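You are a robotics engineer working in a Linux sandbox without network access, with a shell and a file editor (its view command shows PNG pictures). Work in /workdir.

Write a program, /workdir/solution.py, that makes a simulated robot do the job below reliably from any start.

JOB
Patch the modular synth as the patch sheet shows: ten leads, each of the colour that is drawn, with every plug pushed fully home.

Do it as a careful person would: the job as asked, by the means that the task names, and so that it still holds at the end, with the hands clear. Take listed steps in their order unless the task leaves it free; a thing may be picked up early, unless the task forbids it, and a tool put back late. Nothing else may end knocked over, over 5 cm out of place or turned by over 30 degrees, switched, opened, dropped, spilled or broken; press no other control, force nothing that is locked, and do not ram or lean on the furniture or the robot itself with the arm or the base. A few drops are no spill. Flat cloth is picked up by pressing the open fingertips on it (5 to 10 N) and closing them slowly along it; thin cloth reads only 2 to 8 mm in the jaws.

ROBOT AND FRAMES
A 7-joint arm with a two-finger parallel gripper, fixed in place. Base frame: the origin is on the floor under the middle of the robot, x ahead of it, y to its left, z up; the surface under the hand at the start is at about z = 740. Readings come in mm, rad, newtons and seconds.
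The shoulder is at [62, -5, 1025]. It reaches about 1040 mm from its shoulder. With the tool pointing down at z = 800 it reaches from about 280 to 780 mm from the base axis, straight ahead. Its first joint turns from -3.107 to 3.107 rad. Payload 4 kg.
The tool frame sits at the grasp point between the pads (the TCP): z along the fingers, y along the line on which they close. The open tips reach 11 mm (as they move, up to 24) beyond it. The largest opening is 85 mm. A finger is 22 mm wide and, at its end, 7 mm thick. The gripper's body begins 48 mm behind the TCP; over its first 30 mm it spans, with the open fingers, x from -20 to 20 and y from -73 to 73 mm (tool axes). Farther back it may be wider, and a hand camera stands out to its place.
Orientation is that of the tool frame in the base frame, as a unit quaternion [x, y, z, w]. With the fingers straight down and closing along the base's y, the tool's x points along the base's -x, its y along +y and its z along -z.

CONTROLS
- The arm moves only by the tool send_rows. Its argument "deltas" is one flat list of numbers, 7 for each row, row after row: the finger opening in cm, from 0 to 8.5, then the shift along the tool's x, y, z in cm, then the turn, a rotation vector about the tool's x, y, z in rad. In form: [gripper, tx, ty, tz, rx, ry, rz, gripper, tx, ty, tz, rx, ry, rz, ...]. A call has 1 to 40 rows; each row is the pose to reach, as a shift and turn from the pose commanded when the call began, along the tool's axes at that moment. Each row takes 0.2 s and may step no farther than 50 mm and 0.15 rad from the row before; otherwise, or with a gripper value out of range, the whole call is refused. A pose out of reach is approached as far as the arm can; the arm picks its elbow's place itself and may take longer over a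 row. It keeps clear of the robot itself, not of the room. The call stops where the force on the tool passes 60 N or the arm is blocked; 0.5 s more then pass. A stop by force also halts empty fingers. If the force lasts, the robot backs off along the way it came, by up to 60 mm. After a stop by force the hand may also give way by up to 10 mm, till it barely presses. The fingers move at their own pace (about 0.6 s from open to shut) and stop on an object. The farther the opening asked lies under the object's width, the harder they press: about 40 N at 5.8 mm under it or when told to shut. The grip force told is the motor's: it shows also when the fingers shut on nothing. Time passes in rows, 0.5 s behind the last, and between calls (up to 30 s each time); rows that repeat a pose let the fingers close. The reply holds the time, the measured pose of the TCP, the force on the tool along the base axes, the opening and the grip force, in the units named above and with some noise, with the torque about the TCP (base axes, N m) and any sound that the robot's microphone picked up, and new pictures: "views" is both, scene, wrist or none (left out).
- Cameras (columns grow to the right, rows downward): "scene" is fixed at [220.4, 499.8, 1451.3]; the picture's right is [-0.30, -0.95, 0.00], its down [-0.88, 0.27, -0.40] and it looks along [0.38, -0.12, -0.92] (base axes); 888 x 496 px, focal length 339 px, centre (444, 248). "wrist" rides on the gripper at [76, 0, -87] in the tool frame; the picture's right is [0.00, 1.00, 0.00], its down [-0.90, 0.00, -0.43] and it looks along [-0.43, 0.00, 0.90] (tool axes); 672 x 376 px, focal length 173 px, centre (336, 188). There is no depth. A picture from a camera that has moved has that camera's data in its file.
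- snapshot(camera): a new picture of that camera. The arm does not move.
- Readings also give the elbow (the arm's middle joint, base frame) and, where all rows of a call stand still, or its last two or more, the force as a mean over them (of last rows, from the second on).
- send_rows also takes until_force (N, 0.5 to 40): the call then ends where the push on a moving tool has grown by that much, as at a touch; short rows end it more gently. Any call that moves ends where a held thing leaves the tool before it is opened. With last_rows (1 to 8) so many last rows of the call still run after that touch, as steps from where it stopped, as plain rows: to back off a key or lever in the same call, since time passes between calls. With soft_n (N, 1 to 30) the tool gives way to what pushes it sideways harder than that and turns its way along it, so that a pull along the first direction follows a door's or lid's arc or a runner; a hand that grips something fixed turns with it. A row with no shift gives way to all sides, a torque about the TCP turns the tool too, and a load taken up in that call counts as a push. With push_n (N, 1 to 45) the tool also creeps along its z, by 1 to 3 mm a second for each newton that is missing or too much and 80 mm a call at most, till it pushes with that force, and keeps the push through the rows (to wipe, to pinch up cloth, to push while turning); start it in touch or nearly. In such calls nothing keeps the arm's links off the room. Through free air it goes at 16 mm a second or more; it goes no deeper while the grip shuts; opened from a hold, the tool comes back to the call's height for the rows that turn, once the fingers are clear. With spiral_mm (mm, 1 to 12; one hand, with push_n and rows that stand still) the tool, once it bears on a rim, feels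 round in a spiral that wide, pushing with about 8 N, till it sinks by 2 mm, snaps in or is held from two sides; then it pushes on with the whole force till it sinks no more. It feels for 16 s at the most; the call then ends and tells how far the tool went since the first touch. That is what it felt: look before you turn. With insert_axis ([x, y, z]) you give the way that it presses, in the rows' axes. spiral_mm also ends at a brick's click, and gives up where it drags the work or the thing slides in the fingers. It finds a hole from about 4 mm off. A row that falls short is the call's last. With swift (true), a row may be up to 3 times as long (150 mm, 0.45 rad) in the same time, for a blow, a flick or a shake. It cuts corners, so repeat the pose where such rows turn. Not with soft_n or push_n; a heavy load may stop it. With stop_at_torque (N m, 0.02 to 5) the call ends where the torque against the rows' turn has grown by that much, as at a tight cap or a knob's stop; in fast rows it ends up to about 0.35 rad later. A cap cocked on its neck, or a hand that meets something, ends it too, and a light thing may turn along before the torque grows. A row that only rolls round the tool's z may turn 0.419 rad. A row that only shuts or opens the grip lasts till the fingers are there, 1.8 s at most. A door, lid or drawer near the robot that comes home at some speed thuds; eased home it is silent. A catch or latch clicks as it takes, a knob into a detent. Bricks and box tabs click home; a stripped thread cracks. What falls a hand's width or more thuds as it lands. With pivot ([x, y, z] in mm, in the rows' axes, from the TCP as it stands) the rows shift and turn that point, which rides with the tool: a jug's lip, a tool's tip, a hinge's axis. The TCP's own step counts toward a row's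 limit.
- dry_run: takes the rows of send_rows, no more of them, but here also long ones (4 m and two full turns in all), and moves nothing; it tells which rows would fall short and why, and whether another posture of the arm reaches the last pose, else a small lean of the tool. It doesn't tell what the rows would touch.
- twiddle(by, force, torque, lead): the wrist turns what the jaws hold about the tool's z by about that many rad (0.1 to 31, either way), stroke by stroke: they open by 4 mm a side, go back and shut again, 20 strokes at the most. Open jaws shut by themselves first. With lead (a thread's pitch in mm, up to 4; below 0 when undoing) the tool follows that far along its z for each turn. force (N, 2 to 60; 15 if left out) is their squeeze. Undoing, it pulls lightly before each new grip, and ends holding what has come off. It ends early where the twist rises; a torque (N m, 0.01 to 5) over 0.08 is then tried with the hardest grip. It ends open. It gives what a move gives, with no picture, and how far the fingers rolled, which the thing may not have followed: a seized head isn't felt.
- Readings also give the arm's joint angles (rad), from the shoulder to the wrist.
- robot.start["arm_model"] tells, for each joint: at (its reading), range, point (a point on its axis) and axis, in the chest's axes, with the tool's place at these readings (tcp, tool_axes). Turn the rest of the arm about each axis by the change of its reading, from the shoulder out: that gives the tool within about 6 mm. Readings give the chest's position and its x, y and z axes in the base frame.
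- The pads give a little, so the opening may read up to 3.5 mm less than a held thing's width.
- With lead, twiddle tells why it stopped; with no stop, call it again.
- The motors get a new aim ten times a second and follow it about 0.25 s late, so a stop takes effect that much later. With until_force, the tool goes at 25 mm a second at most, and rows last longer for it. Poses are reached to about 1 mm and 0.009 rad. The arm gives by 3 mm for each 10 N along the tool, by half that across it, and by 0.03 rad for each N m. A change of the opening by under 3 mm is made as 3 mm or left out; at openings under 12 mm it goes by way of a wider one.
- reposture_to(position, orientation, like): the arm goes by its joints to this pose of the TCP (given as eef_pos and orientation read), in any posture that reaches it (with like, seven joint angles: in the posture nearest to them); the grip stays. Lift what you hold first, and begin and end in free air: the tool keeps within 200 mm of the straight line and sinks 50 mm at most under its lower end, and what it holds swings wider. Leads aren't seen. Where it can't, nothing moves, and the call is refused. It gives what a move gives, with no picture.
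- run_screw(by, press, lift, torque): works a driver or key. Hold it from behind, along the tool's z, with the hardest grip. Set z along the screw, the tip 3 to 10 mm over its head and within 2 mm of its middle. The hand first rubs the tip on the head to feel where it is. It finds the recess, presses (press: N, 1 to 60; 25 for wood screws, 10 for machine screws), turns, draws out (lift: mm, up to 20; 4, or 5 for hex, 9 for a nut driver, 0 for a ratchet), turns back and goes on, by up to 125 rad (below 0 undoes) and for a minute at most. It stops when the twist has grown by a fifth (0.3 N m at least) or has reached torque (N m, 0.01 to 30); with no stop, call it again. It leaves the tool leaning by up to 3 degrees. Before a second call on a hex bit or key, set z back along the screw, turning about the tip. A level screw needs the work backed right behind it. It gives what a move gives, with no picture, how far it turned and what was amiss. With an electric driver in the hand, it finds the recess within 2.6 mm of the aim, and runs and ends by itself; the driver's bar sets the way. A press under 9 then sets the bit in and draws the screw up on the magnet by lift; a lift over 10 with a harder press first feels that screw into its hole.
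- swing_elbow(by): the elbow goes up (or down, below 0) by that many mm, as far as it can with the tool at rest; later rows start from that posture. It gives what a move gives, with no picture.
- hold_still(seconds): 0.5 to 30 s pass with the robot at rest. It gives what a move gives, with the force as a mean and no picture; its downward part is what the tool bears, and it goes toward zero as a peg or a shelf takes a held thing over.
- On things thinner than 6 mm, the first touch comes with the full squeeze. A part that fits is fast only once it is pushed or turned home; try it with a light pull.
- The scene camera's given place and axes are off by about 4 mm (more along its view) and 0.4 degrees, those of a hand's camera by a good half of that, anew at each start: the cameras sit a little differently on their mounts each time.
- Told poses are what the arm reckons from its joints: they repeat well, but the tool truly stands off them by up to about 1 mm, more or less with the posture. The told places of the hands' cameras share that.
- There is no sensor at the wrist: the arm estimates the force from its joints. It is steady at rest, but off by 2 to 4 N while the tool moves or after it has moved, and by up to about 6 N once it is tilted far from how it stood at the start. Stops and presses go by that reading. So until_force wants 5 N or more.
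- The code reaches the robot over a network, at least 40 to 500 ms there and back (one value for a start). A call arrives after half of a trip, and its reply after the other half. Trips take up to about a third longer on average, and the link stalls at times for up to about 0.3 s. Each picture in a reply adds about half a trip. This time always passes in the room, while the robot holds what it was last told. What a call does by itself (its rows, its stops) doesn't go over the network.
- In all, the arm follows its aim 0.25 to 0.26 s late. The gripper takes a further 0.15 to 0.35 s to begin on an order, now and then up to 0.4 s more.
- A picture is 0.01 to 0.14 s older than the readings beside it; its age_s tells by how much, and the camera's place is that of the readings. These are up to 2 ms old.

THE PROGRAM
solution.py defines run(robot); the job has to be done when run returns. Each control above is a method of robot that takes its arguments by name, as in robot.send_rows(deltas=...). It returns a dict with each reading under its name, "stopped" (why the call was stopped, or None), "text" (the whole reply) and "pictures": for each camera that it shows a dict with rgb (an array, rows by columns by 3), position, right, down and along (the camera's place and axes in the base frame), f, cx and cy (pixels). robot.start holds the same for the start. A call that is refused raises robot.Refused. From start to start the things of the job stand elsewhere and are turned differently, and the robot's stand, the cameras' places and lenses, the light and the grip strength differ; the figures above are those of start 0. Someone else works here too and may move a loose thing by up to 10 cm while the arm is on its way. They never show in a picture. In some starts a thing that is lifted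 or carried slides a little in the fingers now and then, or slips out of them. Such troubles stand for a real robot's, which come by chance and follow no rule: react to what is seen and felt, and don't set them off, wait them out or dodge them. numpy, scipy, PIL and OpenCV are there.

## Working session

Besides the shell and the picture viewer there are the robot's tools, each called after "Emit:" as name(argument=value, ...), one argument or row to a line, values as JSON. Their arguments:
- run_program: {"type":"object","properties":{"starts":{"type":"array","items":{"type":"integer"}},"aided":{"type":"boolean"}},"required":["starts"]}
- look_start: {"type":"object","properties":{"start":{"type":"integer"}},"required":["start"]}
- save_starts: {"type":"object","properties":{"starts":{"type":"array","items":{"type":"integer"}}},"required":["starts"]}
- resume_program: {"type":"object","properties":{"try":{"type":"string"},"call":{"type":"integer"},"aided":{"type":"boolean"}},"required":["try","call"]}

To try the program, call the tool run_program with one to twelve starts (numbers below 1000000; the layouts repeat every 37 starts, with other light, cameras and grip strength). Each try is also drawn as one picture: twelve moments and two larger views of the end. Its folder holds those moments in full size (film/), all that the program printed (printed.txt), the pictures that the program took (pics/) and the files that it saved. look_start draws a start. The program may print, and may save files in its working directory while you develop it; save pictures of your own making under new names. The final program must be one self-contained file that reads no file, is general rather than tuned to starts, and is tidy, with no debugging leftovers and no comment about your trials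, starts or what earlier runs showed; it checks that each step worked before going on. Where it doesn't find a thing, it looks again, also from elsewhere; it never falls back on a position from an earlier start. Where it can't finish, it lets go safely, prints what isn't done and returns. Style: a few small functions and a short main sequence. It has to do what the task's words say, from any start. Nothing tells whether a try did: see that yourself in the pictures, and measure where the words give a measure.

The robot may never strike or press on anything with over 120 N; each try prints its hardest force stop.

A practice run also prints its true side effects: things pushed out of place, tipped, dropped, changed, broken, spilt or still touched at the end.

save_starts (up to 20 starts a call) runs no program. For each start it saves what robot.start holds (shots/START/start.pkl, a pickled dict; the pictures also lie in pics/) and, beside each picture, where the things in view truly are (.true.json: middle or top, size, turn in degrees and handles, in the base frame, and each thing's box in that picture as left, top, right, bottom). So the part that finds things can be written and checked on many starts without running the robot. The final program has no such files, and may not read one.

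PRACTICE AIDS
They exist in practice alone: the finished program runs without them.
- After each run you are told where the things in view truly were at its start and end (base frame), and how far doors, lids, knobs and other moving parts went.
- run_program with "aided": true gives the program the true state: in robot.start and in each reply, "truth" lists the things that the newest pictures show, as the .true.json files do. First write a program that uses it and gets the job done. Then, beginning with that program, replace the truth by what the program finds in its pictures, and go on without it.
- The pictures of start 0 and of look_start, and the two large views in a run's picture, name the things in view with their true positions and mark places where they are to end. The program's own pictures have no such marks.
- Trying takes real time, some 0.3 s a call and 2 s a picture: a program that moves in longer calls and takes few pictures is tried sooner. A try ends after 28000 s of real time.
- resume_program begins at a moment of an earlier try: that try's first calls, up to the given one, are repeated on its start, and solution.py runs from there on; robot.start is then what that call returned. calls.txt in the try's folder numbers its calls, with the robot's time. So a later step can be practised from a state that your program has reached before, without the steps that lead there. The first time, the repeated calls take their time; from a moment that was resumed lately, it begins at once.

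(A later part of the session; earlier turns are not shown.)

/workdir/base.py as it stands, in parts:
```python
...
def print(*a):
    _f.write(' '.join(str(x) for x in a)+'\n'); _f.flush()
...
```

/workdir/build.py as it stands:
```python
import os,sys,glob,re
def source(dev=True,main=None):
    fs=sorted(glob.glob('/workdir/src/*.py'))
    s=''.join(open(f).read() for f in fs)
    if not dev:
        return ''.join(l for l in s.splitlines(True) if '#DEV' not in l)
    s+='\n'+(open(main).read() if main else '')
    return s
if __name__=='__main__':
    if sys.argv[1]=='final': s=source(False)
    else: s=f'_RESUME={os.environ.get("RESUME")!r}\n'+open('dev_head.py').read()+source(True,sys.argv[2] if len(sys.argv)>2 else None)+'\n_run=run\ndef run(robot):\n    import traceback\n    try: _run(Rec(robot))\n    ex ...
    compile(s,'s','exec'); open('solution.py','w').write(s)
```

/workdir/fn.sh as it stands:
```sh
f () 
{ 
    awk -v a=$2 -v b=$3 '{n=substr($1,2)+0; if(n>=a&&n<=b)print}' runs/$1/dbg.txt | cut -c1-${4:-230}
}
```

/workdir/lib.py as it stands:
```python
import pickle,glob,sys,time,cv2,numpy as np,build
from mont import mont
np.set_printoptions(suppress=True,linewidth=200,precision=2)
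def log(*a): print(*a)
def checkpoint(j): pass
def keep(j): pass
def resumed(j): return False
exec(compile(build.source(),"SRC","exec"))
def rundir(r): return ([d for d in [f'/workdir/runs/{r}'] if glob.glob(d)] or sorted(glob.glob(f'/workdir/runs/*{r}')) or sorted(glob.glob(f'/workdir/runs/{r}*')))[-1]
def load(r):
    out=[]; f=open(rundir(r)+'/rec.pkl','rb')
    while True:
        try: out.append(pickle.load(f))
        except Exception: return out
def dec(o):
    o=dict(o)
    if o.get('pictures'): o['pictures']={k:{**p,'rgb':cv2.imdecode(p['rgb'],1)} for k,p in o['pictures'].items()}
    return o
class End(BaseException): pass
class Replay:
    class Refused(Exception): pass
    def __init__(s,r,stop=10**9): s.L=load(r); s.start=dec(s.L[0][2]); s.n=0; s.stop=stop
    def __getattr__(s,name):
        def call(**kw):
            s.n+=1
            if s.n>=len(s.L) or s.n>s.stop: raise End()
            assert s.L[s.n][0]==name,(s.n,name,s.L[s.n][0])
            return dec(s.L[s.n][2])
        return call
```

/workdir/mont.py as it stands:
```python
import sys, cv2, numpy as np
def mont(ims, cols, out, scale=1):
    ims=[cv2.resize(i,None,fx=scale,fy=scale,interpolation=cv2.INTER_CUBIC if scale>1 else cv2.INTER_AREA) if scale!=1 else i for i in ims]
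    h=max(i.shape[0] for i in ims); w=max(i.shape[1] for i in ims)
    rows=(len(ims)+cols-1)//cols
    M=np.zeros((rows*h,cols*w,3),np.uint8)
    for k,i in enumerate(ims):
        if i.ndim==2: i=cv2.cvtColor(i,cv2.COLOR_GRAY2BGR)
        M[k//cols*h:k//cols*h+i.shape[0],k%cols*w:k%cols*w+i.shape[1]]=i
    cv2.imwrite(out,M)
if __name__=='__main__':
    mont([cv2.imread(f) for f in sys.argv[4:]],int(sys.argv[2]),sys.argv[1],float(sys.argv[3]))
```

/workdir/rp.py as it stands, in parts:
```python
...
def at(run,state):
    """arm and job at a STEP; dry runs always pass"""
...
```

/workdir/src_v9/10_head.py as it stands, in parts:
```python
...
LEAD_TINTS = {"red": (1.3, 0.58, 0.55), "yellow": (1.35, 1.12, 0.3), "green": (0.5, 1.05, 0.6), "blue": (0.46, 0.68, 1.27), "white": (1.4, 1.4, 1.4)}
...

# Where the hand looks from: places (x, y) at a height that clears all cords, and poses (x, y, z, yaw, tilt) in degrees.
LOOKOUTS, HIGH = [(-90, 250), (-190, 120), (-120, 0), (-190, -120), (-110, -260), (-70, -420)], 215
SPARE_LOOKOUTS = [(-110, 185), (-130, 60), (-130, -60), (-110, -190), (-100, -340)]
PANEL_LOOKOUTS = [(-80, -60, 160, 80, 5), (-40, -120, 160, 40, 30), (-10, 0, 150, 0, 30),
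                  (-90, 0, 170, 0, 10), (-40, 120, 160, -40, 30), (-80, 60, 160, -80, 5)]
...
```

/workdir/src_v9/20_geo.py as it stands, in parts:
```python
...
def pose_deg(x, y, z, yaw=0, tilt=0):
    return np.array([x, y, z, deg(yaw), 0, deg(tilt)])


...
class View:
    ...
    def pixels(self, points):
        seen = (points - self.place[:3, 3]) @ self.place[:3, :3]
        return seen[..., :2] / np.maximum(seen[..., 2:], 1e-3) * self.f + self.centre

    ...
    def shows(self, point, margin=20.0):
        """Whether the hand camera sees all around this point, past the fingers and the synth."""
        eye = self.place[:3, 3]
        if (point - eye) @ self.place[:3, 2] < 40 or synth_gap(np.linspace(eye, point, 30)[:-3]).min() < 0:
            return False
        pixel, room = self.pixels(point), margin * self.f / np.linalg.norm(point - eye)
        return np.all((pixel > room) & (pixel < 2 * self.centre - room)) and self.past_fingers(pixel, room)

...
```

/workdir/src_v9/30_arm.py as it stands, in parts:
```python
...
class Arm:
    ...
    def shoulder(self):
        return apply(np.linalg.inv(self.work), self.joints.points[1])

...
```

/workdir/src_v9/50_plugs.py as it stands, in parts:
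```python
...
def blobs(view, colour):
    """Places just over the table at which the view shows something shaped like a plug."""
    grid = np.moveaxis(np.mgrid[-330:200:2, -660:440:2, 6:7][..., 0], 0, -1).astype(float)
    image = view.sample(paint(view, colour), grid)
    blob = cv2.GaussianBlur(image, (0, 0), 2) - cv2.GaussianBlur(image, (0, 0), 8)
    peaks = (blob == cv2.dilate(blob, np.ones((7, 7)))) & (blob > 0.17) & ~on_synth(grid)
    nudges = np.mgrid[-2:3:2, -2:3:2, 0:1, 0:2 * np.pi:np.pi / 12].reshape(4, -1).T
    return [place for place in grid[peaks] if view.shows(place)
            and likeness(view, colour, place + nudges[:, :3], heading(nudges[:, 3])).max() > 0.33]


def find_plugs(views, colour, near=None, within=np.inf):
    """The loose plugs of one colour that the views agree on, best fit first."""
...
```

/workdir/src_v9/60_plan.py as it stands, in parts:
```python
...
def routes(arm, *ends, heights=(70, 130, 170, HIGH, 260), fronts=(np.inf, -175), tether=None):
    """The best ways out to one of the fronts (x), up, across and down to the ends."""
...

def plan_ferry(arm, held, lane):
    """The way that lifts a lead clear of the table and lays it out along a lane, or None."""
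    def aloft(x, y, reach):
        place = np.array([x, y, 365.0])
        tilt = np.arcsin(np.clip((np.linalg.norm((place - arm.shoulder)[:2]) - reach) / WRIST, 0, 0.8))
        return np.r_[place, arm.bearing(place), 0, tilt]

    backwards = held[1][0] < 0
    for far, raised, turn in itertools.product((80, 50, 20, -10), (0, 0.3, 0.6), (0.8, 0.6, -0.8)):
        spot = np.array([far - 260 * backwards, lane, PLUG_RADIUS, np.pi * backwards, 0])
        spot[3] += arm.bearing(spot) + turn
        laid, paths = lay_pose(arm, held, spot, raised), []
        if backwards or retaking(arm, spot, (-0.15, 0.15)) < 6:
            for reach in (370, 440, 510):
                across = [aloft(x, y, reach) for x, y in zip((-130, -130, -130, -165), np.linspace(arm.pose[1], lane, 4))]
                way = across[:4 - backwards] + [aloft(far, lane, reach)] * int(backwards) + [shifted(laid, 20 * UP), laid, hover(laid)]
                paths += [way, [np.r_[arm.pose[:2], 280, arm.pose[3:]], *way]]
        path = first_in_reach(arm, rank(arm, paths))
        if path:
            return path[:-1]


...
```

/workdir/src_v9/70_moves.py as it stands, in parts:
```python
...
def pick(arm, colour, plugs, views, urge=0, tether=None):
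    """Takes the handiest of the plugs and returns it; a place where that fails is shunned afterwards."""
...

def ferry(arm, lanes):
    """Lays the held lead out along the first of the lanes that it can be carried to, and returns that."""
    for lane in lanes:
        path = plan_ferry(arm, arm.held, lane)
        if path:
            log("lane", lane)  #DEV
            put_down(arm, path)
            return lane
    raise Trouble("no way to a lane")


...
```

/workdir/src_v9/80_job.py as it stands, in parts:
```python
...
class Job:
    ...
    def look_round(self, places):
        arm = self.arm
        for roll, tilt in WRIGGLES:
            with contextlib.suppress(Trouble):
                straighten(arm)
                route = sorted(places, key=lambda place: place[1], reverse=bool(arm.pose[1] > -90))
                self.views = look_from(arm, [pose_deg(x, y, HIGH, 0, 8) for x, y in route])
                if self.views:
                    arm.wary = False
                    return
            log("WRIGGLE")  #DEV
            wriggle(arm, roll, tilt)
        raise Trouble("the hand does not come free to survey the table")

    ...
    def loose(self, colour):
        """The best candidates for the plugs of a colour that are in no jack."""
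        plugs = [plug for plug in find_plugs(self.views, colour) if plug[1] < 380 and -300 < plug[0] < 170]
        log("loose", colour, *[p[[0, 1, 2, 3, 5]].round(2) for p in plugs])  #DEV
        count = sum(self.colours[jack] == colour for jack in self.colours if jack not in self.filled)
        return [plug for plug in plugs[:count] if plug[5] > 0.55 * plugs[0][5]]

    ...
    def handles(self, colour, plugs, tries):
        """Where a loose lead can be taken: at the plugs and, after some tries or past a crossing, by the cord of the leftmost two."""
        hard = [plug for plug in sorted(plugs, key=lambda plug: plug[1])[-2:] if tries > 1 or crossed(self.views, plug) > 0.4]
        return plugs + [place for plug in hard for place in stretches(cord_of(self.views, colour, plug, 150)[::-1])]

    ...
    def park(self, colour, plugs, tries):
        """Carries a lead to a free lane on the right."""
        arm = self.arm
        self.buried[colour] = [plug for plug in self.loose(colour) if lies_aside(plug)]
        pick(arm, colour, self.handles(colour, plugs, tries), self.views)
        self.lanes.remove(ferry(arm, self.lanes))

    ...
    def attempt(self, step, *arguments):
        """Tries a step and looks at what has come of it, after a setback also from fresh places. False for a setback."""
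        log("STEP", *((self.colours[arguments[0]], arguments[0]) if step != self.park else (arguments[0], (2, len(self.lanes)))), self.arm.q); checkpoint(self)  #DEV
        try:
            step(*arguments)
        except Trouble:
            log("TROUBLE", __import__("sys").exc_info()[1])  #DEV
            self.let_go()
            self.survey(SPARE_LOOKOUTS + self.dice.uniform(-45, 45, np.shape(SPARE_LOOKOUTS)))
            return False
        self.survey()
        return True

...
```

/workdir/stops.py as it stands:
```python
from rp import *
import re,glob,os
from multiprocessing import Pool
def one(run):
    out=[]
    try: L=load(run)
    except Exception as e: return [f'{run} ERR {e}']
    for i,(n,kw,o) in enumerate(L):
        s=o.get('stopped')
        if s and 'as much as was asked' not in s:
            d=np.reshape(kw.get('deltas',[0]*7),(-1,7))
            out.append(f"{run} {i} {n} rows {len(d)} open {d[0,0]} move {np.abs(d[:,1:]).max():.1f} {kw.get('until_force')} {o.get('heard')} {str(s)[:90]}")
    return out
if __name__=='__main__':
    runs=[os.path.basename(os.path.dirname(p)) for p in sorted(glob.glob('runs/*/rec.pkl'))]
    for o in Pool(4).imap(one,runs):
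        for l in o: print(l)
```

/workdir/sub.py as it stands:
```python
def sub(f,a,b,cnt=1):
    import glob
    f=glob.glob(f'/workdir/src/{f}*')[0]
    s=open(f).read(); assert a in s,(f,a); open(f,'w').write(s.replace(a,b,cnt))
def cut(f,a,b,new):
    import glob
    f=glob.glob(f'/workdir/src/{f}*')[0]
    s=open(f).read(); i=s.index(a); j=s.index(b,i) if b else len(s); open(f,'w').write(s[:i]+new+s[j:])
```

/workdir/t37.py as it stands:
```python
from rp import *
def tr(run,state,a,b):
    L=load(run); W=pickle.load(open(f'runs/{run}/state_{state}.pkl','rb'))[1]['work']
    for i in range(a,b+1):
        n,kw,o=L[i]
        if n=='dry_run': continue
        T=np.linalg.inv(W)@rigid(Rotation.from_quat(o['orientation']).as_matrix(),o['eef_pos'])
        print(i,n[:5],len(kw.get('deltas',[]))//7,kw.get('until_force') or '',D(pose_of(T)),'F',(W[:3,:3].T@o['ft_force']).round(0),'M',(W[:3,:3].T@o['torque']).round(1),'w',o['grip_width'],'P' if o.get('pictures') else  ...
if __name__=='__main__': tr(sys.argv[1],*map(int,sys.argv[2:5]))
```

```bash
cd /workdir; cat > e1.py <<'EOF'
from sub import *
sub('50','np.mgrid[-330:200:2, -660:440:2, 6:7]','np.mgrid[-330:300:2, -720:440:2, 6:7]')
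sub('80','if plug[1] < 380 and -300 < plug[0] < 170]','if plug[1] < 380 and -300 < plug[0] < (300 if plug[1] < -280 else 170)]')
sub('80','''        pick(arm, colour, self.handles(colour, plugs, tries), self.views)
        self.lanes.remove(ferry(arm, self.lanes))''','''        plug = pick(arm, colour, self.handles(colour, plugs, tries), self.views)
        self.lanes.remove(ferry(arm, self.lanes, 0 if plug[5] else 90))''')
sub('70','''def ferry(arm, lanes):
    """Lays the held lead out along the first of the lanes that it can be carried to, and returns that."""
    for lane in lanes:
        path = plan_ferry(arm, arm.held, lane)''','''def ferry(arm, lanes, overhang=0):
    """Lays the held lead out along the first of the lanes that it can be carried to, and returns that.

    The overhang is how much of the lead lies ahead of the hold.
    """
    for lane in lanes:
        path = plan_ferry(arm, arm.held, lane, overhang)''')
sub('60','def plan_ferry(arm, held, lane):','def plan_ferry(arm, held, lane, overhang):')
sub('60','far - 260 * backwards, lane,','far - (260 - overhang if backwards else overhang), lane,')
EOF
python3 e1.py; python3 build.py dev
cat > t70.py <<'EOF'
from rp import *
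import glob,os
from multiprocessing import Pool
def one(a):
    run,state=a; out=[]
    try: arm,job,c,j=at(run,state)
    except Exception as e: return [f'{run} {state} ERR {e!r}']
    for col in LEAD_TINTS:
        for p in find_plugs(job.views,col):
            if p[1]<380 and p[1]<-280 and 170<=p[0]<300 or p[1]<-660: out.append(f'{run} {state} {col} {p.round(2)}')
    return out
if __name__=='__main__':
    jobs=[]
    for d in sorted(glob.glob('runs/034_*')):
        ss=sorted(int(f.split('_')[-1][:-4]) for f in glob.glob(d+'/state_*.pkl'))
        jobs+=[(os.path.basename(d),s) for s in (ss[0],ss[6],ss[14],ss[-3])]
    for o in Pool(2).imap(one,jobs):
        for l in o: print(l,flush=True)
EOF
time python3 t70.py
```

```text
034_start113 227 red [  -4.8  -661.94    7.02   -1.49    0.12    0.64]
034_start113 555 red [  -4.76 -662.03    7.03   -1.48    0.12    0.63]
034_start115 228 red [ -23.18 -721.74    6.57   -1.41    0.07    0.72]
034_start115 511 red [ -23.34 -722.02    6.67   -1.42    0.09    0.7 ]
034_start135 229 green [-152.08 -679.27    5.69   -1.96    0.04    0.65]
034_start135 498 green [-152.19 -679.16    6.05   -1.97    0.04    0.65]
034_start135 996 green [-152.49 -679.59    5.64   -1.96    0.05    0.66]
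real	1m40.324s
user	3m9.921s
sys	0m2.620s
```

```bash
cd /workdir; cat > t71.py <<'EOF'
from rp import *
run='034_start115'
for s in (302,696,719):
    arm,job,c,j=at(run,s)
    print(s,[v.place[:3,3].round() for v in job.views])
    print([p.round(2) for p in find_plugs(job.views,'blue')])
    for v in job.views: print('  ',v.shows(np.array([175,-410,6.])),v.pixels(np.array([175,-410,6.])).round(),[b for b in blobs(v,'blue')])
L=load(run)
print([i for i in range(670,720) if L[i][2].get('pictures')])
EOF
python3 t71.py; cat src/20_geo.py | sed -n 60,116p
```

```text
302 [array([  -9., -421.,  316.]), array([ -48., -260.,  317.]), array([-128., -120.,  316.]), array([-58.,  -0., 316.]), array([-127.,  120.,  316.]), array([-27., 250., 316.])]
[array([-129.17, -152.9 ,    6.63,   -0.05,   -0.05,    0.52]), array([-131.11, -186.72,    6.72,   -0.05,   -0.03,    0.51])]
   False [328.  -6.] [array([-272., -176.,    6.]), array([-136., -186.,    6.]), array([-134., -152.,    6.])]
   False [449. -45.] [array([-136., -186.,    6.]), array([-134., -152.,    6.])]
   False [ 582. -139.] [array([-126., -188.,    6.]), array([-124., -154.,    6.])]
   False [652. -58.] [array([-136., -152.,    6.]), array([-128., -186.,    6.]), array([-126., -152.,    6.])]
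   False [ 788. -141.] [array([-126., -188.,    6.]), array([-124., -154.,    6.])]
   False [828. -28.] [array([-130., -186.,    6.]), array([-126., -152.,    6.])]
696 [array([-27., 249., 315.]), array([-127.,  119.,  315.]), array([-57.,  -1., 315.]), array([-128., -121.,  315.]), array([ -48., -262.,  316.]), array([  -8., -422.,  316.])]
[]
   False [826. -24.] []
   False [ 786. -135.] [array([-62.,  96.,   6.])]
   False [651. -54.] []
   False [ 581. -135.] [array([-92., 206.,   6.]), array([-86., 260.,   6.]), array([-64., 240.,   6.]), array([-28., 142.,   6.])]
   False [448. -43.] [array([-144.,  350.,    6.]), array([-134.,  286.,    6.]), array([-110.,  320.,    6.]), array([-90., 280.,   6.])]
   False [328.  -3.] []
719 [array([-65., -78., 316.]), array([-57.,  -1., 315.]), array([-100.,   79.,  315.]), array([-127.,  119.,  315.]), array([-30., 174., 315.]), array([-27., 249., 316.])]
[array([  66.02, -360.55,   11.02,    0.64,   -0.12,    0.37])]
   False [593. -61.] [array([-128.,  232.,    6.])]
   False [651. -54.] []
   False [ 734. -101.] [array([  66., -362.,    6.])]
   False [ 786. -136.] []
   False [772. -27.] []
   False [824. -24.] []
[673, 686, 688, 690, 692, 694, 696, 699, 701, 703, 705, 707, 709, 711, 713, 715, 717, 719]
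    return KDTree(np.vstack([np.reshape(points, (-1, 3)), 1e4 * UP]))


def on_panel(across, up, out=0.0):
    across, up, out = (np.asarray(v, float)[..., None] for v in (across, up, out))
    return JACK_Z * UP + across * ACROSS + up * SLOPE + out * NORMAL


def jack_at(jack, out=0.0):
    return on_panel((jack[1] - 5.5) * JACK_PITCH, jack[0] * ROW_PITCH, out)


def synth_gap(points):
    """How far points are from the synth's case, roughly; negative inside."""
    x, y, z = np.moveaxis(points, -1, 0)
    return np.max([(points - JACK_Z * UP) @ NORMAL, np.abs(y) - 192, -21 - x, x - 115, z - 127], 0)


# ---------------------------------------------------------------- pictures

class View:
    """A picture with its camera's place: told (base frame) and place (work frame, corrected)."""

    def __init__(self, picture):
        self.rgb = np.asarray(picture["rgb"])
        self.f, self.centre = picture["f"], np.array([picture["cx"], picture["cy"]]) - 0.5
        axes = np.column_stack([picture["right"], picture["down"], picture["along"]])
        self.told = self.place = rigid(axes, picture["position"])
        self.grey, self.paints = np.full(3, 120.0), {}

    def settle(self, work, mount):
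        self.place = np.linalg.inv(work) @ self.told @ mount
        return self

    def pixels(self, points):
        seen = (points - self.place[:3, 3]) @ self.place[:3, :3]
        return seen[..., :2] / np.maximum(seen[..., 2:], 1e-3) * self.f + self.centre

    def past_fingers(self, pixels, room=0.0):
        u, v = np.moveaxis(pixels - self.centre, -1, 0)
        u, v = (np.abs(u) - room) / self.f, (v + room) / self.f
        return (v < 0.13) | (u > 0.25 + 1.6 * np.maximum(v - 0.25, 0))

    def shows(self, point, margin=20.0):
        """Whether the hand camera sees all around this point, past the fingers and the synth."""
        eye = self.place[:3, 3]
        if (point - eye) @ self.place[:3, 2] < 40 or synth_gap(np.linspace(eye, point, 30)[:-3]).min() < 0:
            return False
        pixel, room = self.pixels(point), margin * self.f / np.linalg.norm(point - eye)
        return np.all((pixel > room) & (pixel < 2 * self.centre - room)) and self.past_fingers(pixel, room)

    def sample(self, image, points):
        """The image's values where these points are seen; zero outside the picture."""
        flat = np.clip(self.pixels(points), -9, 9999).reshape(-1, 2).astype(np.float32)
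        padded = np.pad(flat, ((0, -len(flat) % 512), (0, 0))).reshape(-1, 512, 2)
        values = cv2.remap(image, padded, None, cv2.INTER_LINEAR).reshape(-1, *image.shape[2:])
        return values[:len(flat)].reshape(*points.shape[:-1], *image.shape[2:])
```

```bash
cd /workdir; python3 - <<'EOF'
from sub import *
sub('10','(-110, -190), (-100, -340)]','(-110, -190), (-100, -340), (30, -370), (0, -470)]')
EOF
sed -i "s#runs/\*/rec.pkl#runs/034*/rec.pkl#" stops.py; python3 build.py dev; python3 stops.py; . ./fn.sh; f 034_start155 166 206 200;  f 034_start121 1183 1227 200; f 034_start120 934 981 200
```

```text
034_start121 108 send_rows rows 7 open 2.2 move 13.0 None None stopped in row 2: the arm was blocked (arm near the robot's body); the commanded pose is n
034_start121 1203 send_rows rows 12 open 0.0 move 7.8 9 thud stopped in row 4: the held thing left the tool; the commanded pose is now the measured one
034_start155 183 send_rows rows 12 open 0.0 move 23.7 None thud stopped in row 12: the held thing left the tool; the commanded pose is now the measured on
034_start155 970 send_rows rows 10 open 0.0 move 1.0 9 None stopped in row 9: the held thing left the tool; the commanded pose is now the measured one
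[166 281s 373r] fit [ 0.14 -0.2   0.   -0.  ] 106 0.08
[166 281s 374r] loose white [  60.88 -246.19    8.85   -2.76    0.88] [  73.17 -277.64    8.68   -2.77    0.83] [-98.33 -56.45   9.13   0.22   0.8 ] [-91.54 -80.51   9.13   0.25   0.78] [ 118.66 -267.
[166 281s 374r] loose yellow [-129.75   -5.62    7.07   -0.16    0.49] [-170.33  229.02    7.46    0.31    0.49] [-124.66   25.83    6.76   -0.16    0.48] [-168.85  204.08    6.46    0.44    0.48]
[166 281s 374r] STEP yellow (2, 3) [ 1.3   0.56 -0.16  1.42  0.21  1.07 -0.8 ]
[166 281s 374r] loose yellow [-129.75   -5.62    7.07   -0.16    0.49] [-170.33  229.02    7.46    0.31    0.49] [-124.66   25.83    6.76   -0.16    0.48] [-168.85  204.08    6.46    0.44    0.48]
[171 290s 385r] swing 113 [ 0.67  0.71 -0.61  1.9  -0.    0.55 -0.12]
[174 297s 390r] close [-170.33  229.02    7.46    0.31   -0.03    0.49] 3 [-168.95  205.44    8.71    0.43   -0.19    0.63] [-171.77  229.92    5.52    0.31   -0.03    0.61] [-171.85  229.86    5.5   
[175 297s 392r] grasp [0. 0.] 0 0 
[177 301s 395r] lowered True [0.6  0.6  3.77] [-1.36 -2.14  1.4 ]
[180 304s 402r] lane -400
[183 314s 426r] HEARD thud
[183 314s 426r] short stopped in row 12: the held thing left the tool; t [   6.45 -401.65  140.23   -0.      0.     -0.  ] [  18.82 -399.98  127.6     0.05    0.      0.  ] [-0.25 -0.58 -0.3 ]
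[183 314s 426r] TROUBLE the hand was held up on its way
[206 372s 476r] fit [ 0.08 -0.19  0.    0.  ] 210 0.11
[206 372s 477r] loose yellow [ -26.52 -430.91    8.31   -1.08    0.5 ] [-130.12   -5.41    7.02   -0.16    0.46] [-125.29   26.01    6.96   -0.14    0.45] [-192.24 -437.17    6.6    -2.02    0.42]
[206 372s 477r] loose blue [ -95.16 -176.89    6.75   -0.07    0.52] [-146.72  130.3     7.75   -0.84    0.51] [ -97.69 -210.74    6.99   -0.07    0.51] [-120.13  161.91    7.21   -0.74    0.5 ]
[206 372s 477r] STEP blue (2, 3) [ 1.41  0.56  0.02  1.41  0.09  1.07 -0.71]
[206 372s 478r] loose blue [ -95.16 -176.89    6.75   -0.07    0.52] [-146.72  130.3     7.75   -0.84    0.51] [ -97.69 -210.74    6.99   -0.07    0.51] [-120.13  161.91    7.21   -0.74    0.5 ]
[1183 2416s 3180r] fit [ 0.24  0.03 -0.   -0.  ] 14 0.16
[1183 2416s 3182r] STEP green (1, 7) [ 1.61  0.72  0.22  1.12 -0.06  1.21 -0.66]
[1183 2416s 3182r] end [-178.89 -154.82    7.12]
[1183 2416s 3183r] loose green [-179.38 -153.87    8.51   -2.43    0.57]
[1191 2446s 3202r] close [-179.38 -153.87    8.51   -2.43    0.29    0.57] 3 [-179.55 -154.18    9.18   -2.42    0.29    0.61] [-179.54 -154.07    9.32   -2.42    0.29    0.61]
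[1192 2446s 3205r] grasp [ 0. 36.] 36 0 
[1197 2468s 3226r] lowered False [-0.97 -0.07  0.32] [ 1.07 -1.05  0.5 ]
[1200 2474s 3240r] held [2.06 0.59 0.04] 0.66 10.8
[1203 2484s 3265r] HEARD thud
[1203 2484s 3265r] short stopped in row 4: the held thing left the tool; th [ -85.61 -186.77  185.13   -1.1    -0.      0.22] [ -33.51 -168.35  206.4    -0.33    0.      0.33] [ 0.63  0.78 -0.5 ]
[1203 2484s 3265r] TROUBLE the hand was held up on its way
[1227 2546s 3304r] fit [ 0.39  0.02 -0.   -0.17] 30 0.16
[1227 2546s 3308r] STEP green (1, 7) [ 1.4   0.73 -0.23  1.11  0.27  1.22 -0.87]
[1227 2546s 3308r] end [   5.02 -210.29    1.41]
[1227 2546s 3309r] loose green [   6.   -209.5     7.3     5.41    0.59]
[934 1905s 2540r] fit [ 0.18 -0.09 -0.    0.33] 26 0.14
[934 1905s 2542r] STEP green (1, 6) [ 1.28  0.87 -0.28  0.84  0.31  1.35 -0.74]
[934 1905s 2542r] end [-38.96 -94.43   4.87]
[934 1905s 2542r] loose green [  73.73 -565.51    7.23   -0.34    0.72] [-169.01 -626.4     7.1    -2.32    0.71] [-38.05 -93.06   9.28  -0.17   0.62]
[941 1932s 2561r] stretch [-132.83  -76.64   50.38    0.07    0.65    0.  ] [-132.41  -77.19   50.55    0.06    0.67] 0.83
[942 1932s 2562r] grasp [20. 24.] 8 0 
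[944 1938s 2567r] lowered False [0.33 0.52 0.41] [1.04 0.94 0.6 ]
[946 1942s 2579r] regrasp [-0.02  0.   14.29] 2.4
[952 1956s 2618r] recentre [3.64 4.47 4.6 ]
[953 1958s 2622r] lowered True [ 8.72 -0.34 12.2 ] [ 4.82 -0.45  1.4 ]
[955 1963s 2634r] recentre [-2.03 -1.08 -2.57]
[957 1967s 2643r] short stopped in row 3: the force on the tool changed by [-150.4     2.54  114.9    -1.04    0.01    0.4 ] [-90.   250.   215.     0.     0.     0.14] [ 6.39 -3.88 -3.2 ]
[957 1967s 2643r] WRIGGLE
[958 1969s 2649r] short stopped in row 6: the force on the tool changed by [-142.9    -3.65   98.9    -1.13    0.01   -0.22] [-150.4     2.54   94.9    -1.13    0.     -0.26] [ 6.69 -4.58  1.1 ]
[960 1972s 2656r] short stopped in row 2: the force on the tool changed by [-139.4    -7.95  144.1    -1.14    0.02   -0.13] [-90.   250.   175.     0.     0.     0.07] [ 5.26 -4.19 -2.8 ]
[960 1972s 2656r] WRIGGLE
[962 1977s 2667r] short stopped in row 2: the force on the tool changed by [-125.7    -1.12  162.9    -1.19   -0.52    0.18] [-115.71   12.55  205.27   -1.2    -0.52    0.17] [ 6.92 -2.45 -3.9 ]
[964 1980s 2674r] short stopped in row 2: the force on the tool changed by [-119.01   15.16  164.8    -1.09   -0.47    0.18] [-92.75 230.68 210.99  -0.09  -0.04   0.14] [ 3.6 -2.6 -3.6]
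[964 1980s 2674r] WRIGGLE
[965 1982s 2682r] short stopped in row 2: the force on the tool changed by [-110.11   18.41  189.8    -1.09   -0.47    0.19] [-100.21   36.96  247.44   -1.09   -0.47    0.18] [ 2.83 -2.97 -5.1 ]
[967 1984s 2688r] short stopped in row 2: the force on the tool changed by [-106.31   28.48  187.4    -1.02   -0.43    0.19] [-90.   250.   215.     0.     0.     0.14] [ 4.18 -3.16 -5.4 ]
[967 1984s 2688r] WRIGGLE
[968 1986s 2693r] recentre [-3.   0.8  1.8]
[981 2037s 2720r] RELOCATE
[981 2037s 2721r] fit [-1.11  1.47 -0.    0.33] 22 0.19
[981 2037s 2721r] SHIFTED [ -4.91   4.79   0.7  -22.35 -10.7    0.7 ]
[981 2037s 2723r] STEP green (1, 6) [ 0.15  0.82 -0.22  0.93  0.1   1.28  0.44]
[981 2037s 2723r] end [-215.42   17.14   15.56]
[981 2037s 2723r] loose green [ 125.26 -565.08    7.12   -0.26    0.72] [-112.15 -644.18    5.38   -2.26    0.71] [-114.58  -11.82    6.34    1.41    0.6 ]
```

```bash
cd /workdir; cat src/30_arm.py
```

```text
# ---------------------------------------------------------------- the arm

class Trouble(Exception):
    """A step that did not work out; the caller may try it in another way."""


class Joints:
    """The arm's kinematics, to foresee the postures that straight moves lead to."""

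    def __init__(self, start):
        model, chest = start["arm_model"], np.array(start["chest position"])
        self.at, self.limits = np.array(model["at"]), np.array(model["range"]).T
        self.points, self.axes = np.array(model["point"]) + chest, np.array(model["axis"])
        self.tool = rigid(np.array(model["tool_axes"]).T, model["tcp"] + chest)
        self.cross = np.cross(np.eye(3), self.axes[:, None])

    def forward(self, q):
        """For many postures at once: the tool's frame, and the joints' places and axes."""
        d = (q - self.at).T[..., None, None]
        R, t, points, axes = np.tile(np.eye(3), (len(q), 1, 1)), 0, [], []
        for angle, cross, point, axis in zip(d, self.cross, self.points, self.axes):
            points.append(R @ point + t)
            axes.append(R @ axis)
            R = R @ (np.eye(3) + np.sin(angle) * cross + (1 - np.cos(angle)) * (cross @ cross))
            t = points[-1] - R @ point
        return rigid(R, t) @ self.tool, np.stack(points, 1), np.stack(axes, 1)

    def towards(self, q, goals):
        """The postures after the least joint motion towards the goals, their joints' places and their misses."""
        for _ in range(3):
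            T, points, axes = self.forward(q)
            error = np.hstack([(goals - T)[:, :3, 3] / 1000, 0.15 * np.cross(T[:, :3, :3], goals[:, :3, :3], axis=1).sum(2)])
            J = np.dstack([np.cross(axes, T[:, None, :3, 3] - points) / 1000, 0.3 * axes])
            q = np.clip(q + (J @ np.linalg.solve(J.transpose(0, 2, 1) @ J + 3e-4 * np.eye(6), error[..., None]))[..., 0], *self.limits)
        return q, points, 1000 * np.linalg.norm(error, axis=1)


def elbow_aside(shoulder, elbow, wrist):
    """How far the elbow is out of the upright plane through shoulder and wrist."""
    return np.abs((unit(np.cross(wrist - shoulder, UP)) * (elbow - shoulder)).sum(-1))


class Arm:
    """Moves the hand through poses of the work frame, takes pictures and knows what is in its way."""

    def __init__(self, robot):
        self.robot, self.joints = robot, Joints(robot.start)
        self.work, self.mount, self.opening, self.grey = np.eye(4), np.eye(4), 85.0, None
        self.plugs = self.cords = obstacles([])
        self.sheet = np.array([*SHEET_KNOBS[:2], 0.0])
        self.sounds, self.shunned, self.held, self.wary, self.yaw = [], [], None, False, 0.0
        self.read(robot.start)
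        self.aim = self.told

    def read(self, reply):
        self.reply, self.q = reply, np.array(reply["joint angles"])
        self.told = rigid(Rotation.from_quat(reply["orientation"]).as_matrix(), reply["eef_pos"])
        self.width = reply["grip_width"]
        self.sounds.append(str(reply.get("heard")))
        if reply.get("heard"): log("HEARD", reply["heard"])  #DEV

    def heard(self, word):
        return sum(sound.count(word) for sound in self.sounds)

    @property
    def hand(self):
        return np.linalg.inv(self.work) @ self.told

    @property
    def shoulder(self):
        return apply(np.linalg.inv(self.work), self.joints.points[1])

    @property
    def rest(self):
        return pose_deg(*self.shoulder[:2] + (480, 0), 300, 0, 35)

    @property
    def lean(self):
        return elbow_aside(self.joints.points[1], np.array(self.reply["elbow"]), apply(self.told, (0, 0, -WRIST)))

    def bearing(self, place):
        return np.arctan2(*(place[:3] - self.shoulder)[1::-1])

    @property
    def pose(self):
        return pose_of(np.linalg.inv(self.work) @ self.aim, self.yaw)

    @property
    def force(self):
        return self.work[:3, :3].T @ self.reply.get("mean force", self.reply["ft_force"])

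    def deltas(self, poses):
        rows, turn = [], np.zeros(3)
        for pose in poses:
            step = np.linalg.inv(self.aim) @ self.work @ matrix(pose)
            short = Rotation.from_matrix(step[:3, :3]).as_rotvec()
            turn = short - 2 * np.pi * unit(short) if short @ turn < -4 else short
            rows += [self.opening / 10, *step[:3, 3] / 10, *turn]
        return [float(value) for value in rows]

    def reaches(self, poses):
        """Whether the arm can follow straight moves through the poses."""
        path = between([self.pose, *poses], 60.0, 0.25) or [self.pose]
        reply = self.robot.dry_run(deltas=self.deltas(path[::-1][::len(path) // 40 + 1][::-1]))
        if "would fall short" in reply: log("dry", reply["would fall short"].split("(", 1)[-1][:70], len(path), self.q)  #DEV
        return "would fall short" not in reply

    def rows(self, poses, look=False, **options):
        """One call through these poses. True if nothing stopped it."""
        self.read(self.robot.send_rows(deltas=self.deltas(poses), views="wrist" if look else "none", **options))
        short = self.reply["stopped"] or "out of reach" in self.reply["text"]
        self.aim, self.yaw = self.told if short else self.work @ matrix(poses[-1]), poses[-1][3]
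        return not self.reply["stopped"]

    def recentre(self, allowed):
        """In free air, takes the hand's pose for the commanded one if they differ by more than so many mm."""
        if np.linalg.norm(apply(self.told - self.aim, np.outer((-1, 1), (50, 50, 0))), axis=1).max() > allowed:
            if allowed > 2: log("recentre", (self.told - self.aim)[:3, 3])  #DEV
            self.aim = self.told

    def paced(self, poses, step):
        """Rows through the poses that turn no joint fast, since that would swing the elbow out."""
        rows, q = [self.pose], self.q[None]
        for pose in between([self.pose, *poses], step) or [self.pose]:
            before, q = q, self.joints.towards(q, self.work @ matrix(pose[None]))[0]
            rows.extend(np.linspace(rows[-1], pose, int(np.abs(q - before).max() / 0.18) + 2)[1:])
        return rows[1:]

    def steady_rows(self, poses):
        """How many of the poses the arm passes till its elbow would swing far out."""
        q, count = self.q[None], 0
        for count, pose in enumerate(poses, 1):
            q, joints, _ = self.joints.towards(q, self.work @ matrix(pose[None]))
            if elbow_aside(*joints[0, [1, 3, 5]]) > max(135, self.lean + 30):
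                break
        return count

    def cord_gaps(self, poses):
        """How far each ball of the hand is from the cords in the air, at each of the poses."""
        return self.cords.query(carried(poses, HAND_BALLS[:, :3]), distance_upper_bound=80)[0] - HAND_BALLS[:, 3]

    def go(self, *poses, opening=None, step=40.0, look=False):
        """Moves through the poses; with look, comes to rest and returns the hand camera's view.

        Where a cord could tug at the synth, the hand goes slowly and gives up at a light pull.
        """
        self.opening = opening or self.opening
        path = self.paced(poses, step)
        while path:
            self.raise_elbow(110)
            count = self.steady_rows(path[:12])
            rows, path = path[:count], path[count:]
            shoot = look and not path
            guard = poses and (self.wary or self.held and self.cords.n > 1 or self.cord_gaps(rows).min() < 15)
            free = self.rows(rows + rows[-1:] * 2 * shoot, shoot, **({"until_force": 9} if guard else {}))
            if not free or np.linalg.norm(self.hand[:3, 3] - rows[-1][:3]) > 30:
                log("short", str(self.reply["stopped"])[:50], self.pose, rows[-1], self.force)  #DEV
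                self.wary = True
                raise Trouble("the hand was held up on its way")
            self.recentre(3.5)
        return self.view() if look else None

    def grip(self, opening):
        self.opening = opening
        self.rows([self.pose] * (1 if opening else 2))

    def view(self):
        view = View(self.reply["pictures"]["wrist"]).settle(self.work, self.mount)
        view.grey = self.grey
        return view

    def raise_elbow(self, allowed):
        if self.lean > allowed:
            log("swing", round(self.lean), self.q)  #DEV
            self.read(self.robot.swing_elbow(by=300))
            self.aim = self.told

    def unwind(self):
        """Goes by its joints to a pose in free air, with the elbow up and the wrist the usual way round."""
        rest = self.work @ matrix(self.rest)
        like = [float(np.arctan2(rest[1, 3], rest[0, 3])), 0.1, 0, 2.1, 0, 0.25, 0]
        with contextlib.suppress(self.robot.Refused):
            self.read(self.robot.reposture_to(position=rest[:3, 3].tolist(), orientation=Rotation.from_matrix(rest[:3, :3]).as_quat().tolist(), like=like))
            self.aim, self.yaw = self.told, 0.0
        log("unwound", self.q, self.reply["stopped"], self.pose)  #DEV
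```

```bash
cd /workdir; . ./fn.sh; f 034_start121 75 112 250; python3 t37.py 034_start121 75 92 112; python3 - <<'EOF'
from lib import *
L=load('034_start121'); print(L[108][2]['text'][:700])
EOF
grep -l "near the robot" runs/0[23]*/dbg.txt; sed -i "s#runs/034\*/rec.pkl#runs/0[23]*/rec.pkl#" stops.py; python3 stops.py | grep "robot's body" | cut -c1-120
```

```text
[75 124s 149r] fit [ 0.14  0.04 -0.   -0.  ] 93 0.21
[75 124s 149r] loose red [-10.03 275.55   6.74   2.97   0.82] [-15.99 242.2    6.73   2.99   0.8 ] [ -82.25 -197.23    5.99   -0.43    0.72] [ -99.7  -226.89    5.84   -0.42    0.7 ]
[75 124s 149r] STEP red (2, 6) [ 1.46  0.72 -0.09  1.1   0.16  1.22 -0.8 ]
[75 124s 150r] loose red [-10.03 275.55   6.74   2.97   0.82] [-15.99 242.2    6.73   2.99   0.8 ] [ -82.25 -197.23    5.99   -0.43    0.72] [ -99.7  -226.89    5.84   -0.42    0.7 ]
[80 136s 161r] swing 136 [ 0.86  1.07 -0.83  1.21  0.51  0.84  2.2 ]
[82 140s 164r] close [-10.03 275.55   6.74   2.97  -0.02   0.82] 2 [-10.19 274.95   6.89   2.99  -0.08   0.8 ] [-10.2  274.99   6.83   2.99  -0.08   0.8 ]
[83 140s 165r] grasp [0. 0.] 0 4 
[85 144s 167r] lowered False [-0.23 -0.06  0.37] [ 0.28  0.99 -0.4 ]
[88 146s 172r] lane -520
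[94 163s 205r] lowered False [-0.65 -0.87 -1.02] [ 0.97  2.13 -1.6 ]
[108 178s 221r] short stopped in row 2: the arm was blocked (arm near th [-186.99  123.69  214.83   -0.      0.      0.14] [-90.   250.   215.     0.     0.     0.14] [-0.01  1.98  0.3 ]
[108 178s 222r] fit [ 0.22 -0.09 -0.   -0.17] 78 0.14
[108 178s 223r] loose green [ 103.88 -588.01    7.13    0.13    0.74] [-145.15 -138.63    6.55    0.13    0.57] [-151.33 -106.18    5.65    0.09    0.56] [-164.29 -558.73   11.34    2.72    0.41]
[108 178s 223r] STEP green (2, 5) [ 1.7   0.38  0.36  1.73 -0.07  0.94 -0.55]
[108 178s 223r] loose green [ 103.88 -588.01    7.13    0.13    0.74] [-145.15 -138.63    6.55    0.13    0.57] [-151.33 -106.18    5.65    0.09    0.56] [-164.29 -558.73   11.34    2.72    0.41]
92 send_ 12  [ -45. -522.  206.  -14.    0.   12.] F [ 1.  1. -1.] M [-0.2 -0.1 -0.2] w 10.8   
93 send_ 6  [  75. -522.   49.   15.    0.   17.] F [-0.  2. -1.] M [-0.1 -0.2 -0.3] w 10.8   
94 send_ 8 6 [  74. -522.   29.   15.    0.   17.] F [ 1.  2. -2.] M [-0.2 -0.1 -0.1] w 10.8   
95 send_ 1  [  74. -522.   29.   15.    0.   17.] F [ 1.  2. -2.] M [-0.2 -0.1 -0.1] w 22.3   
96 send_ 3  [  65. -524.   86.   15.    0.   17.] F [ 0.  2. -1.] M [-0.1 -0.3 -0.3] w 22.3   
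98 send_ 8  [ -71. -421.  214.   -0.    0.    8.] F [ 1.  2. -2.] M [ 0.   0.1 -0.2] w 22.3 P  
100 send_ 7  [-110. -261.  215.   -0.    0.    8.] F [ 1.  1. -0.] M [-0.  -0.2 -0.1] w 22.3 P  
102 send_ 7  [-190. -120.  214.   -0.    0.    8.] F [-0.  1. -1.] M [ 0.1 -0.2  0. ] w 22.3 P  
104 send_ 6  [-121.   -0.  215.   -0.    0.    8.] F [-0.  2. -0.] M [-0.1 -0.1 -0.2] w 22.3 P  
106 send_ 6  [-190.  120.  215.   -0.    0.    8.] F [-0.  1. -0.] M [ 0.1 -0.1 -0.2] w 22.3 P  
108 send_ 7  [-187.  124.  215.   -0.    0.    8.] F [-0.  2.  0.] M [-0.1 -0.1 -0.2] w 22.3 P  stopped in row 2: the arm was blocked (arm near the robot's 
110 send_ 9  [-139. -105.   94.    5.    0.  -10.] F [ 2.  2. -0.] M [-0.2  0.2 -0.2] w 22.3 P  
112 send_ 5  [-136. -140.   87.    5.   23.  -10.] F [-1.  2.  0.] M [ 0. -0. -0.] w 22.3 P  
clock: 178.4
eef_pos: [145.7, 451.2, 954.5]
orientation: [0.923, 0.378, 0.064, -0.028]
ft_force: [-1.4, 1.4, 0.3]
torque: [0.0, -0.09, -0.22]
grip_width: 22.3
gripper_force: 0.0
joint angles: [1.696, 0.375, 0.36, 1.733, -0.068, 0.939, -0.553]
elbow: [46.0, 155.9, 1415.9]
joints allow a turn about the tool's z of: [0.0, -4.712]
chest position: [-0.0, -0.0, 1024.8]
chest axes: [[1.0, 0.0, 0.0], [0.0, 1.0, 0.0], [0.0, 0.0, 1.0]]
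stops so far: 1
stopped in row 2: the arm was blocked (arm near the robot's body); the commanded pose is now the measured one
022_start21 13 send_rows rows 12 open 2.2 move 12.0 None None stopped in row 7: the arm was blocked (arm near the robot'
024_start21 13 send_rows rows 10 open 2.2 move 12.0 None None stopped in row 6: the arm was blocked (arm near the robot'
024_start21 415 send_rows rows 7 open 2.2 move 13.0 None None stopped in row 4: the arm was blocked (arm near the robot'
034_start121 108 send_rows rows 7 open 2.2 move 13.0 None None stopped in row 2: the arm was blocked (arm near the robot
```

```bash
cd /workdir; cat m_few.py; RESUME=/workdir/runs/034_start115/state_696.pkl python3 build.py dev m_few.py
```

```text
def run(robot):
    arm = Arm(robot); job = Job(arm, PATCH); resumed(job)
    first = job.missing()[0]
    for k in range(5):
        if job.missing()[0] != first: break
        job.attempt(job.plug_in, first, k)
```

Emit:
resume_program(
  try="034_start115",
  call=696,
)

```text
start 115: the program ran to its end; ended at 1468 s after 140 calls; force stops 0; side effects: none; picture: runs/035_start115/film.png
truly, at the start (base frame, mm): yellow patch lead middle [318.0, 271.0, 743.0]; yellow patch plug middle [375.0, 346.0, 745.0], turned 133.0 degrees; yellow patch plug middle [398.0, 321.0, 745.0], turned 133.0 degrees; blue patch lead middle [455.0, 105.0, 743.0]; blue patch plug middle [513.0, 179.0, 745.0], turned 132.0 degrees; blue patch plug middle [535.0, 153.0, 745.0], turned 132.0 degrees; yellow patch lead middle [207.0, 389.0, 743.0]; yellow patch plug middle [216.0, 484.0, 745.0], turned 166.0 degrees; yellow patch plug middle [247.0, 473.0, 745.0], turned 164.0 degrees; red patch lead middle [417.0, 673.0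, 743.0]; red patch plug middle [328.0, 643.0, 745.0], turned 119.0 degrees; red patch plug middle [344.0, 614.0, 745.0], turned 119.0 degrees; green patch lead middle [426.0, 165.0, 743.0]; green patch plug middle [478.0, 243.0, 745.0], turned 136.0 degrees; green patch plug middle [502.0, 220.0, 745.0], turned 136.0 degrees; green patch lead middle [278.0, 324.0, 743.0]
truly, at the end (base frame, mm): yellow patch lead middle [345.0, 437.0, 853.0]; yellow patch plug middle [415.0, 446.0, 798.0], turned 133.0 degrees; yellow patch plug middle [394.0, 509.0, 827.0], turned 113.0 degrees; blue patch lead middle [388.0, 393.0, 851.0]; blue patch plug middle [457.0, 403.0, 798.0], turned 133.0 degrees; blue patch plug middle [436.0, 467.0, 827.0], turned 102.0 degrees; yellow patch lead middle [711.0, 66.0, 743.0]; yellow patch plug middle [838.0, 148.0, 746.0], turned 127.0 degrees; yellow patch plug middle [636.0, -65.0, 746.0], turned -29.0 degrees; red patch lead middle [865.0, -88.0, 746.0]; red patch plug middle [728.0, -124.0, 746.0], turned 108.0 degrees; red patch plug middle [989.0, -155.0, 746.0], turned -125.0 degrees; green patch lead middle [766.0, 25.0, 743.0]; green patch plug middle [887.0, 70.0, 746.0], turned 106.0 degrees; green patch plug middle [753.0, -103.0, 750.0], turned 6.0 degrees; green patch lead middle [799.0, -74.0, 744.0]
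```

```bash
cd /workdir; cut -c1-200 runs/035_start115/dbg.txt
```

```text
[12 1277s 830r] fit [0.47 0.44 0.   0.  ] 81 0.33
[12 1277s 831r] STEP blue (0, 5) [ 1.09  0.52 -0.21  1.5   0.2   1.02 -0.58]
[12 1277s 831r] loose blue
[12 1277s 831r] TROUBLE no plug is seen
[35 1301s 849r] fit [ 0.34  0.2  -0.   -0.  ] 152 0.18
[35 1301s 851r] STEP blue (0, 5) [-0.04  0.93 -0.12  0.7  -0.01  1.41  0.76]
[35 1301s 851r] loose blue
[35 1301s 851r] TROUBLE no plug is seen
[58 1327s 869r] fit [0.39 0.15 0.   0.  ] 155 0.18
[58 1327s 871r] STEP blue (0, 5) [ 1.07  0.52 -0.25  1.5   0.22  1.02 -0.6 ]
[58 1327s 871r] loose blue
[58 1327s 871r] TROUBLE no plug is seen
[81 1353s 890r] fit [ 0.3   0.26  0.   -0.  ] 156 0.2
[81 1353s 892r] STEP blue (0, 5) [-0.04  0.93 -0.12  0.7   0.    1.41  0.76]
[81 1353s 892r] loose blue
[81 1353s 892r] TROUBLE no plug is seen
[106 1381s 912r] fit [ 0.45  0.27  0.   -0.  ] 179 0.18
[106 1381s 914r] STEP blue (0, 5) [ 1.08  0.52 -0.23  1.5   0.21  1.02 -0.59]
[106 1381s 914r] loose blue [ 179.8  -416.82    9.35   -0.56    0.6 ] [ 177.8  -458.28    8.23   -0.5     0.6 ]
[114 1402s 928r] close [ 179.8  -416.82    9.35   -0.56    0.28    0.6 ] 3 [ 180.7  -416.81    5.98   -0.53    0.02    0.67] [ 180.7  -416.81    5.88   -0.54    0.02    0.67]
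[115 1402s 928r] grasp [ 0. 36.] 0 1 
[117 1407s 930r] lowered False [ 0.72 -0.83  1.5 ] [-0.14 -0.42  0.  ]
[120 1412s 935r] peel [array([-110.  , -393.85,  280.  ,   -0.53,    0.  ,    0.38])]
[122 1426s 952r] held [ 0.08 -0.55  0.  ] 0.34 10.9
[122 1426s 952r] regrasp [-3.35 -0.   25.1 ] 10.9
[125 1447s 980r] lowered False [0.96 0.51 2.24] [-1.41 -0.85  5.4 ]
[126 1449s 984r] swing 139 [-0.58  1.07 -0.66  1.57  0.05  0.29  1.05]
[140 1468s 1002r] fit [0.24 0.13 0.   0.  ] 79 0.23
```

```bash
cd /workdir; python3 - <<'EOF'
from sub import *
cut('10','# Where the hand looks from','PANEL_LOOKOUTS','''# Where the hand looks from: places (x, y, tilt) at a height that clears all cords, and poses (x, y, z, yaw, tilt), in degrees.
LOOKOUTS, HIGH = [(-90, 250, 8), (-190, 120, 8), (-120, 0, 8), (-190, -120, 8), (-110, -260, 8), (-70, -420, 8)], 215
SPARE_LOOKOUTS = [(-110, 185, 8), (-130, 60, 8), (-130, -60, 8), (-110, -190, 8), (-100, -340, 8), (20, -370, 30), (0, -480, 30)]
''')
sub('80','[pose_deg(x, y, HIGH, 0, 8) for x, y in route]','[pose_deg(x, y, HIGH, 0, tilt) for x, y, tilt in route]')
sub('80','self.dice.uniform(-45, 45, np.shape(SPARE_LOOKOUTS)))','self.dice.uniform(-1, 1, np.shape(SPARE_LOOKOUTS)) * (45, 45, 0))')
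EOF
python3 build.py dev; cat > t72.py <<'EOF'
from rp import *
import glob,os
for d in sorted(glob.glob('runs/034_*')+glob.glob('runs/025_*')):
    ss=sorted(int(f.split('_')[-1][:-4]) for f in glob.glob(d+'/state_*.pkl'))
    arm,job,c,j=at(os.path.basename(d),ss[8]); rng=np.random.default_rng(0)
    out=[]
    for x,y,t in SPARE_LOOKOUTS[-2:]:
        out.append(sum(bool(routes(arm,pose_deg(x+a,y+b,HIGH,0,t))) for a,b in rng.uniform(-45,45,(4,2))))
    print(d,arm.shoulder.round(),out)
EOF
python3 t72.py
```

```text
runs/025_start118 [-530.  -76.  285.] [4, 4]
runs/025_start74 [-662.  -54.  285.] [4, 2]
runs/025_start75 [-486. -129.  285.] [4, 4]
runs/025_start76 [-662.  -43.  285.] [4, 2]
runs/025_start78 [-576.   36.  285.] [4, 2]
runs/025_start82 [-473.  -50.  285.] [4, 4]
runs/025_start83 [-645. -120.  285.] [4, 4]
runs/025_start85 [-658.  -50.  285.] [4, 2]
runs/025_start87 [-558. -109.  285.] [4, 4]
runs/025_start92 [-480.   58.  285.] [4, 4]
runs/025_start94 [-591. -101.  285.] [4, 4]
runs/025_start97 [-616.    9.  285.] [4, 1]
runs/034_start113 [-661.  -41.  285.] [4, 2]
runs/034_start115 [-579.   37.  285.] [4, 2]
runs/034_start117 [-659.  -35.  285.] [4, 1]
runs/034_start120 [-640. -119.  285.] [4, 4]
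runs/034_start121 [-564. -143.  285.] [4, 4]
runs/034_start123 [-503.   26.  285.] [4, 4]
runs/034_start125 [-525.  -20.  285.] [4, 4]
runs/034_start129 [-482.   67.  285.] [4, 4]
runs/034_start131 [-597. -100.  285.] [4, 4]
runs/034_start134 [-611.    6.  285.] [4, 2]
runs/034_start135 [-491.  -28.  284.] [4, 4]
runs/034_start155 [-528.  -74.  285.] [4, 4]
```

```bash
cd /workdir; python3 - <<'EOF'
from sub import *
sub('10','(20, -370, 30), (0, -480, 30)]','(10, -360, 30), (-25, -450, 30)]')
EOF
rm -rf src_v10; cp -r src src_v10; python3 build.py final; python3 -m py_compile solution.py && wc -l solution.py; grep -n "DEV\|log(\|pickle\|open(\|PATCH\b" solution.py; grep -n "ferry(" solution.py; cp solution.py final_v10.py
```

```text
1468 solution.py
367:    r, g, b = np.moveaxis(np.log(np.asarray(rgb, np.float32) + 12), -1, 0)
405:    greys = [np.log(view.rgb.astype(np.float32).mean(2) + 12) for view in views]
964:def plan_ferry(arm, held, lane, overhang):
1181:def ferry(arm, lanes, overhang=0):
1187:        path = plan_ferry(arm, arm.held, lane, overhang)
1374:        self.lanes.remove(ferry(arm, self.lanes, 0 if plug[5] else 90))
1404:        ferry(self.arm, LANES[::-1])
```

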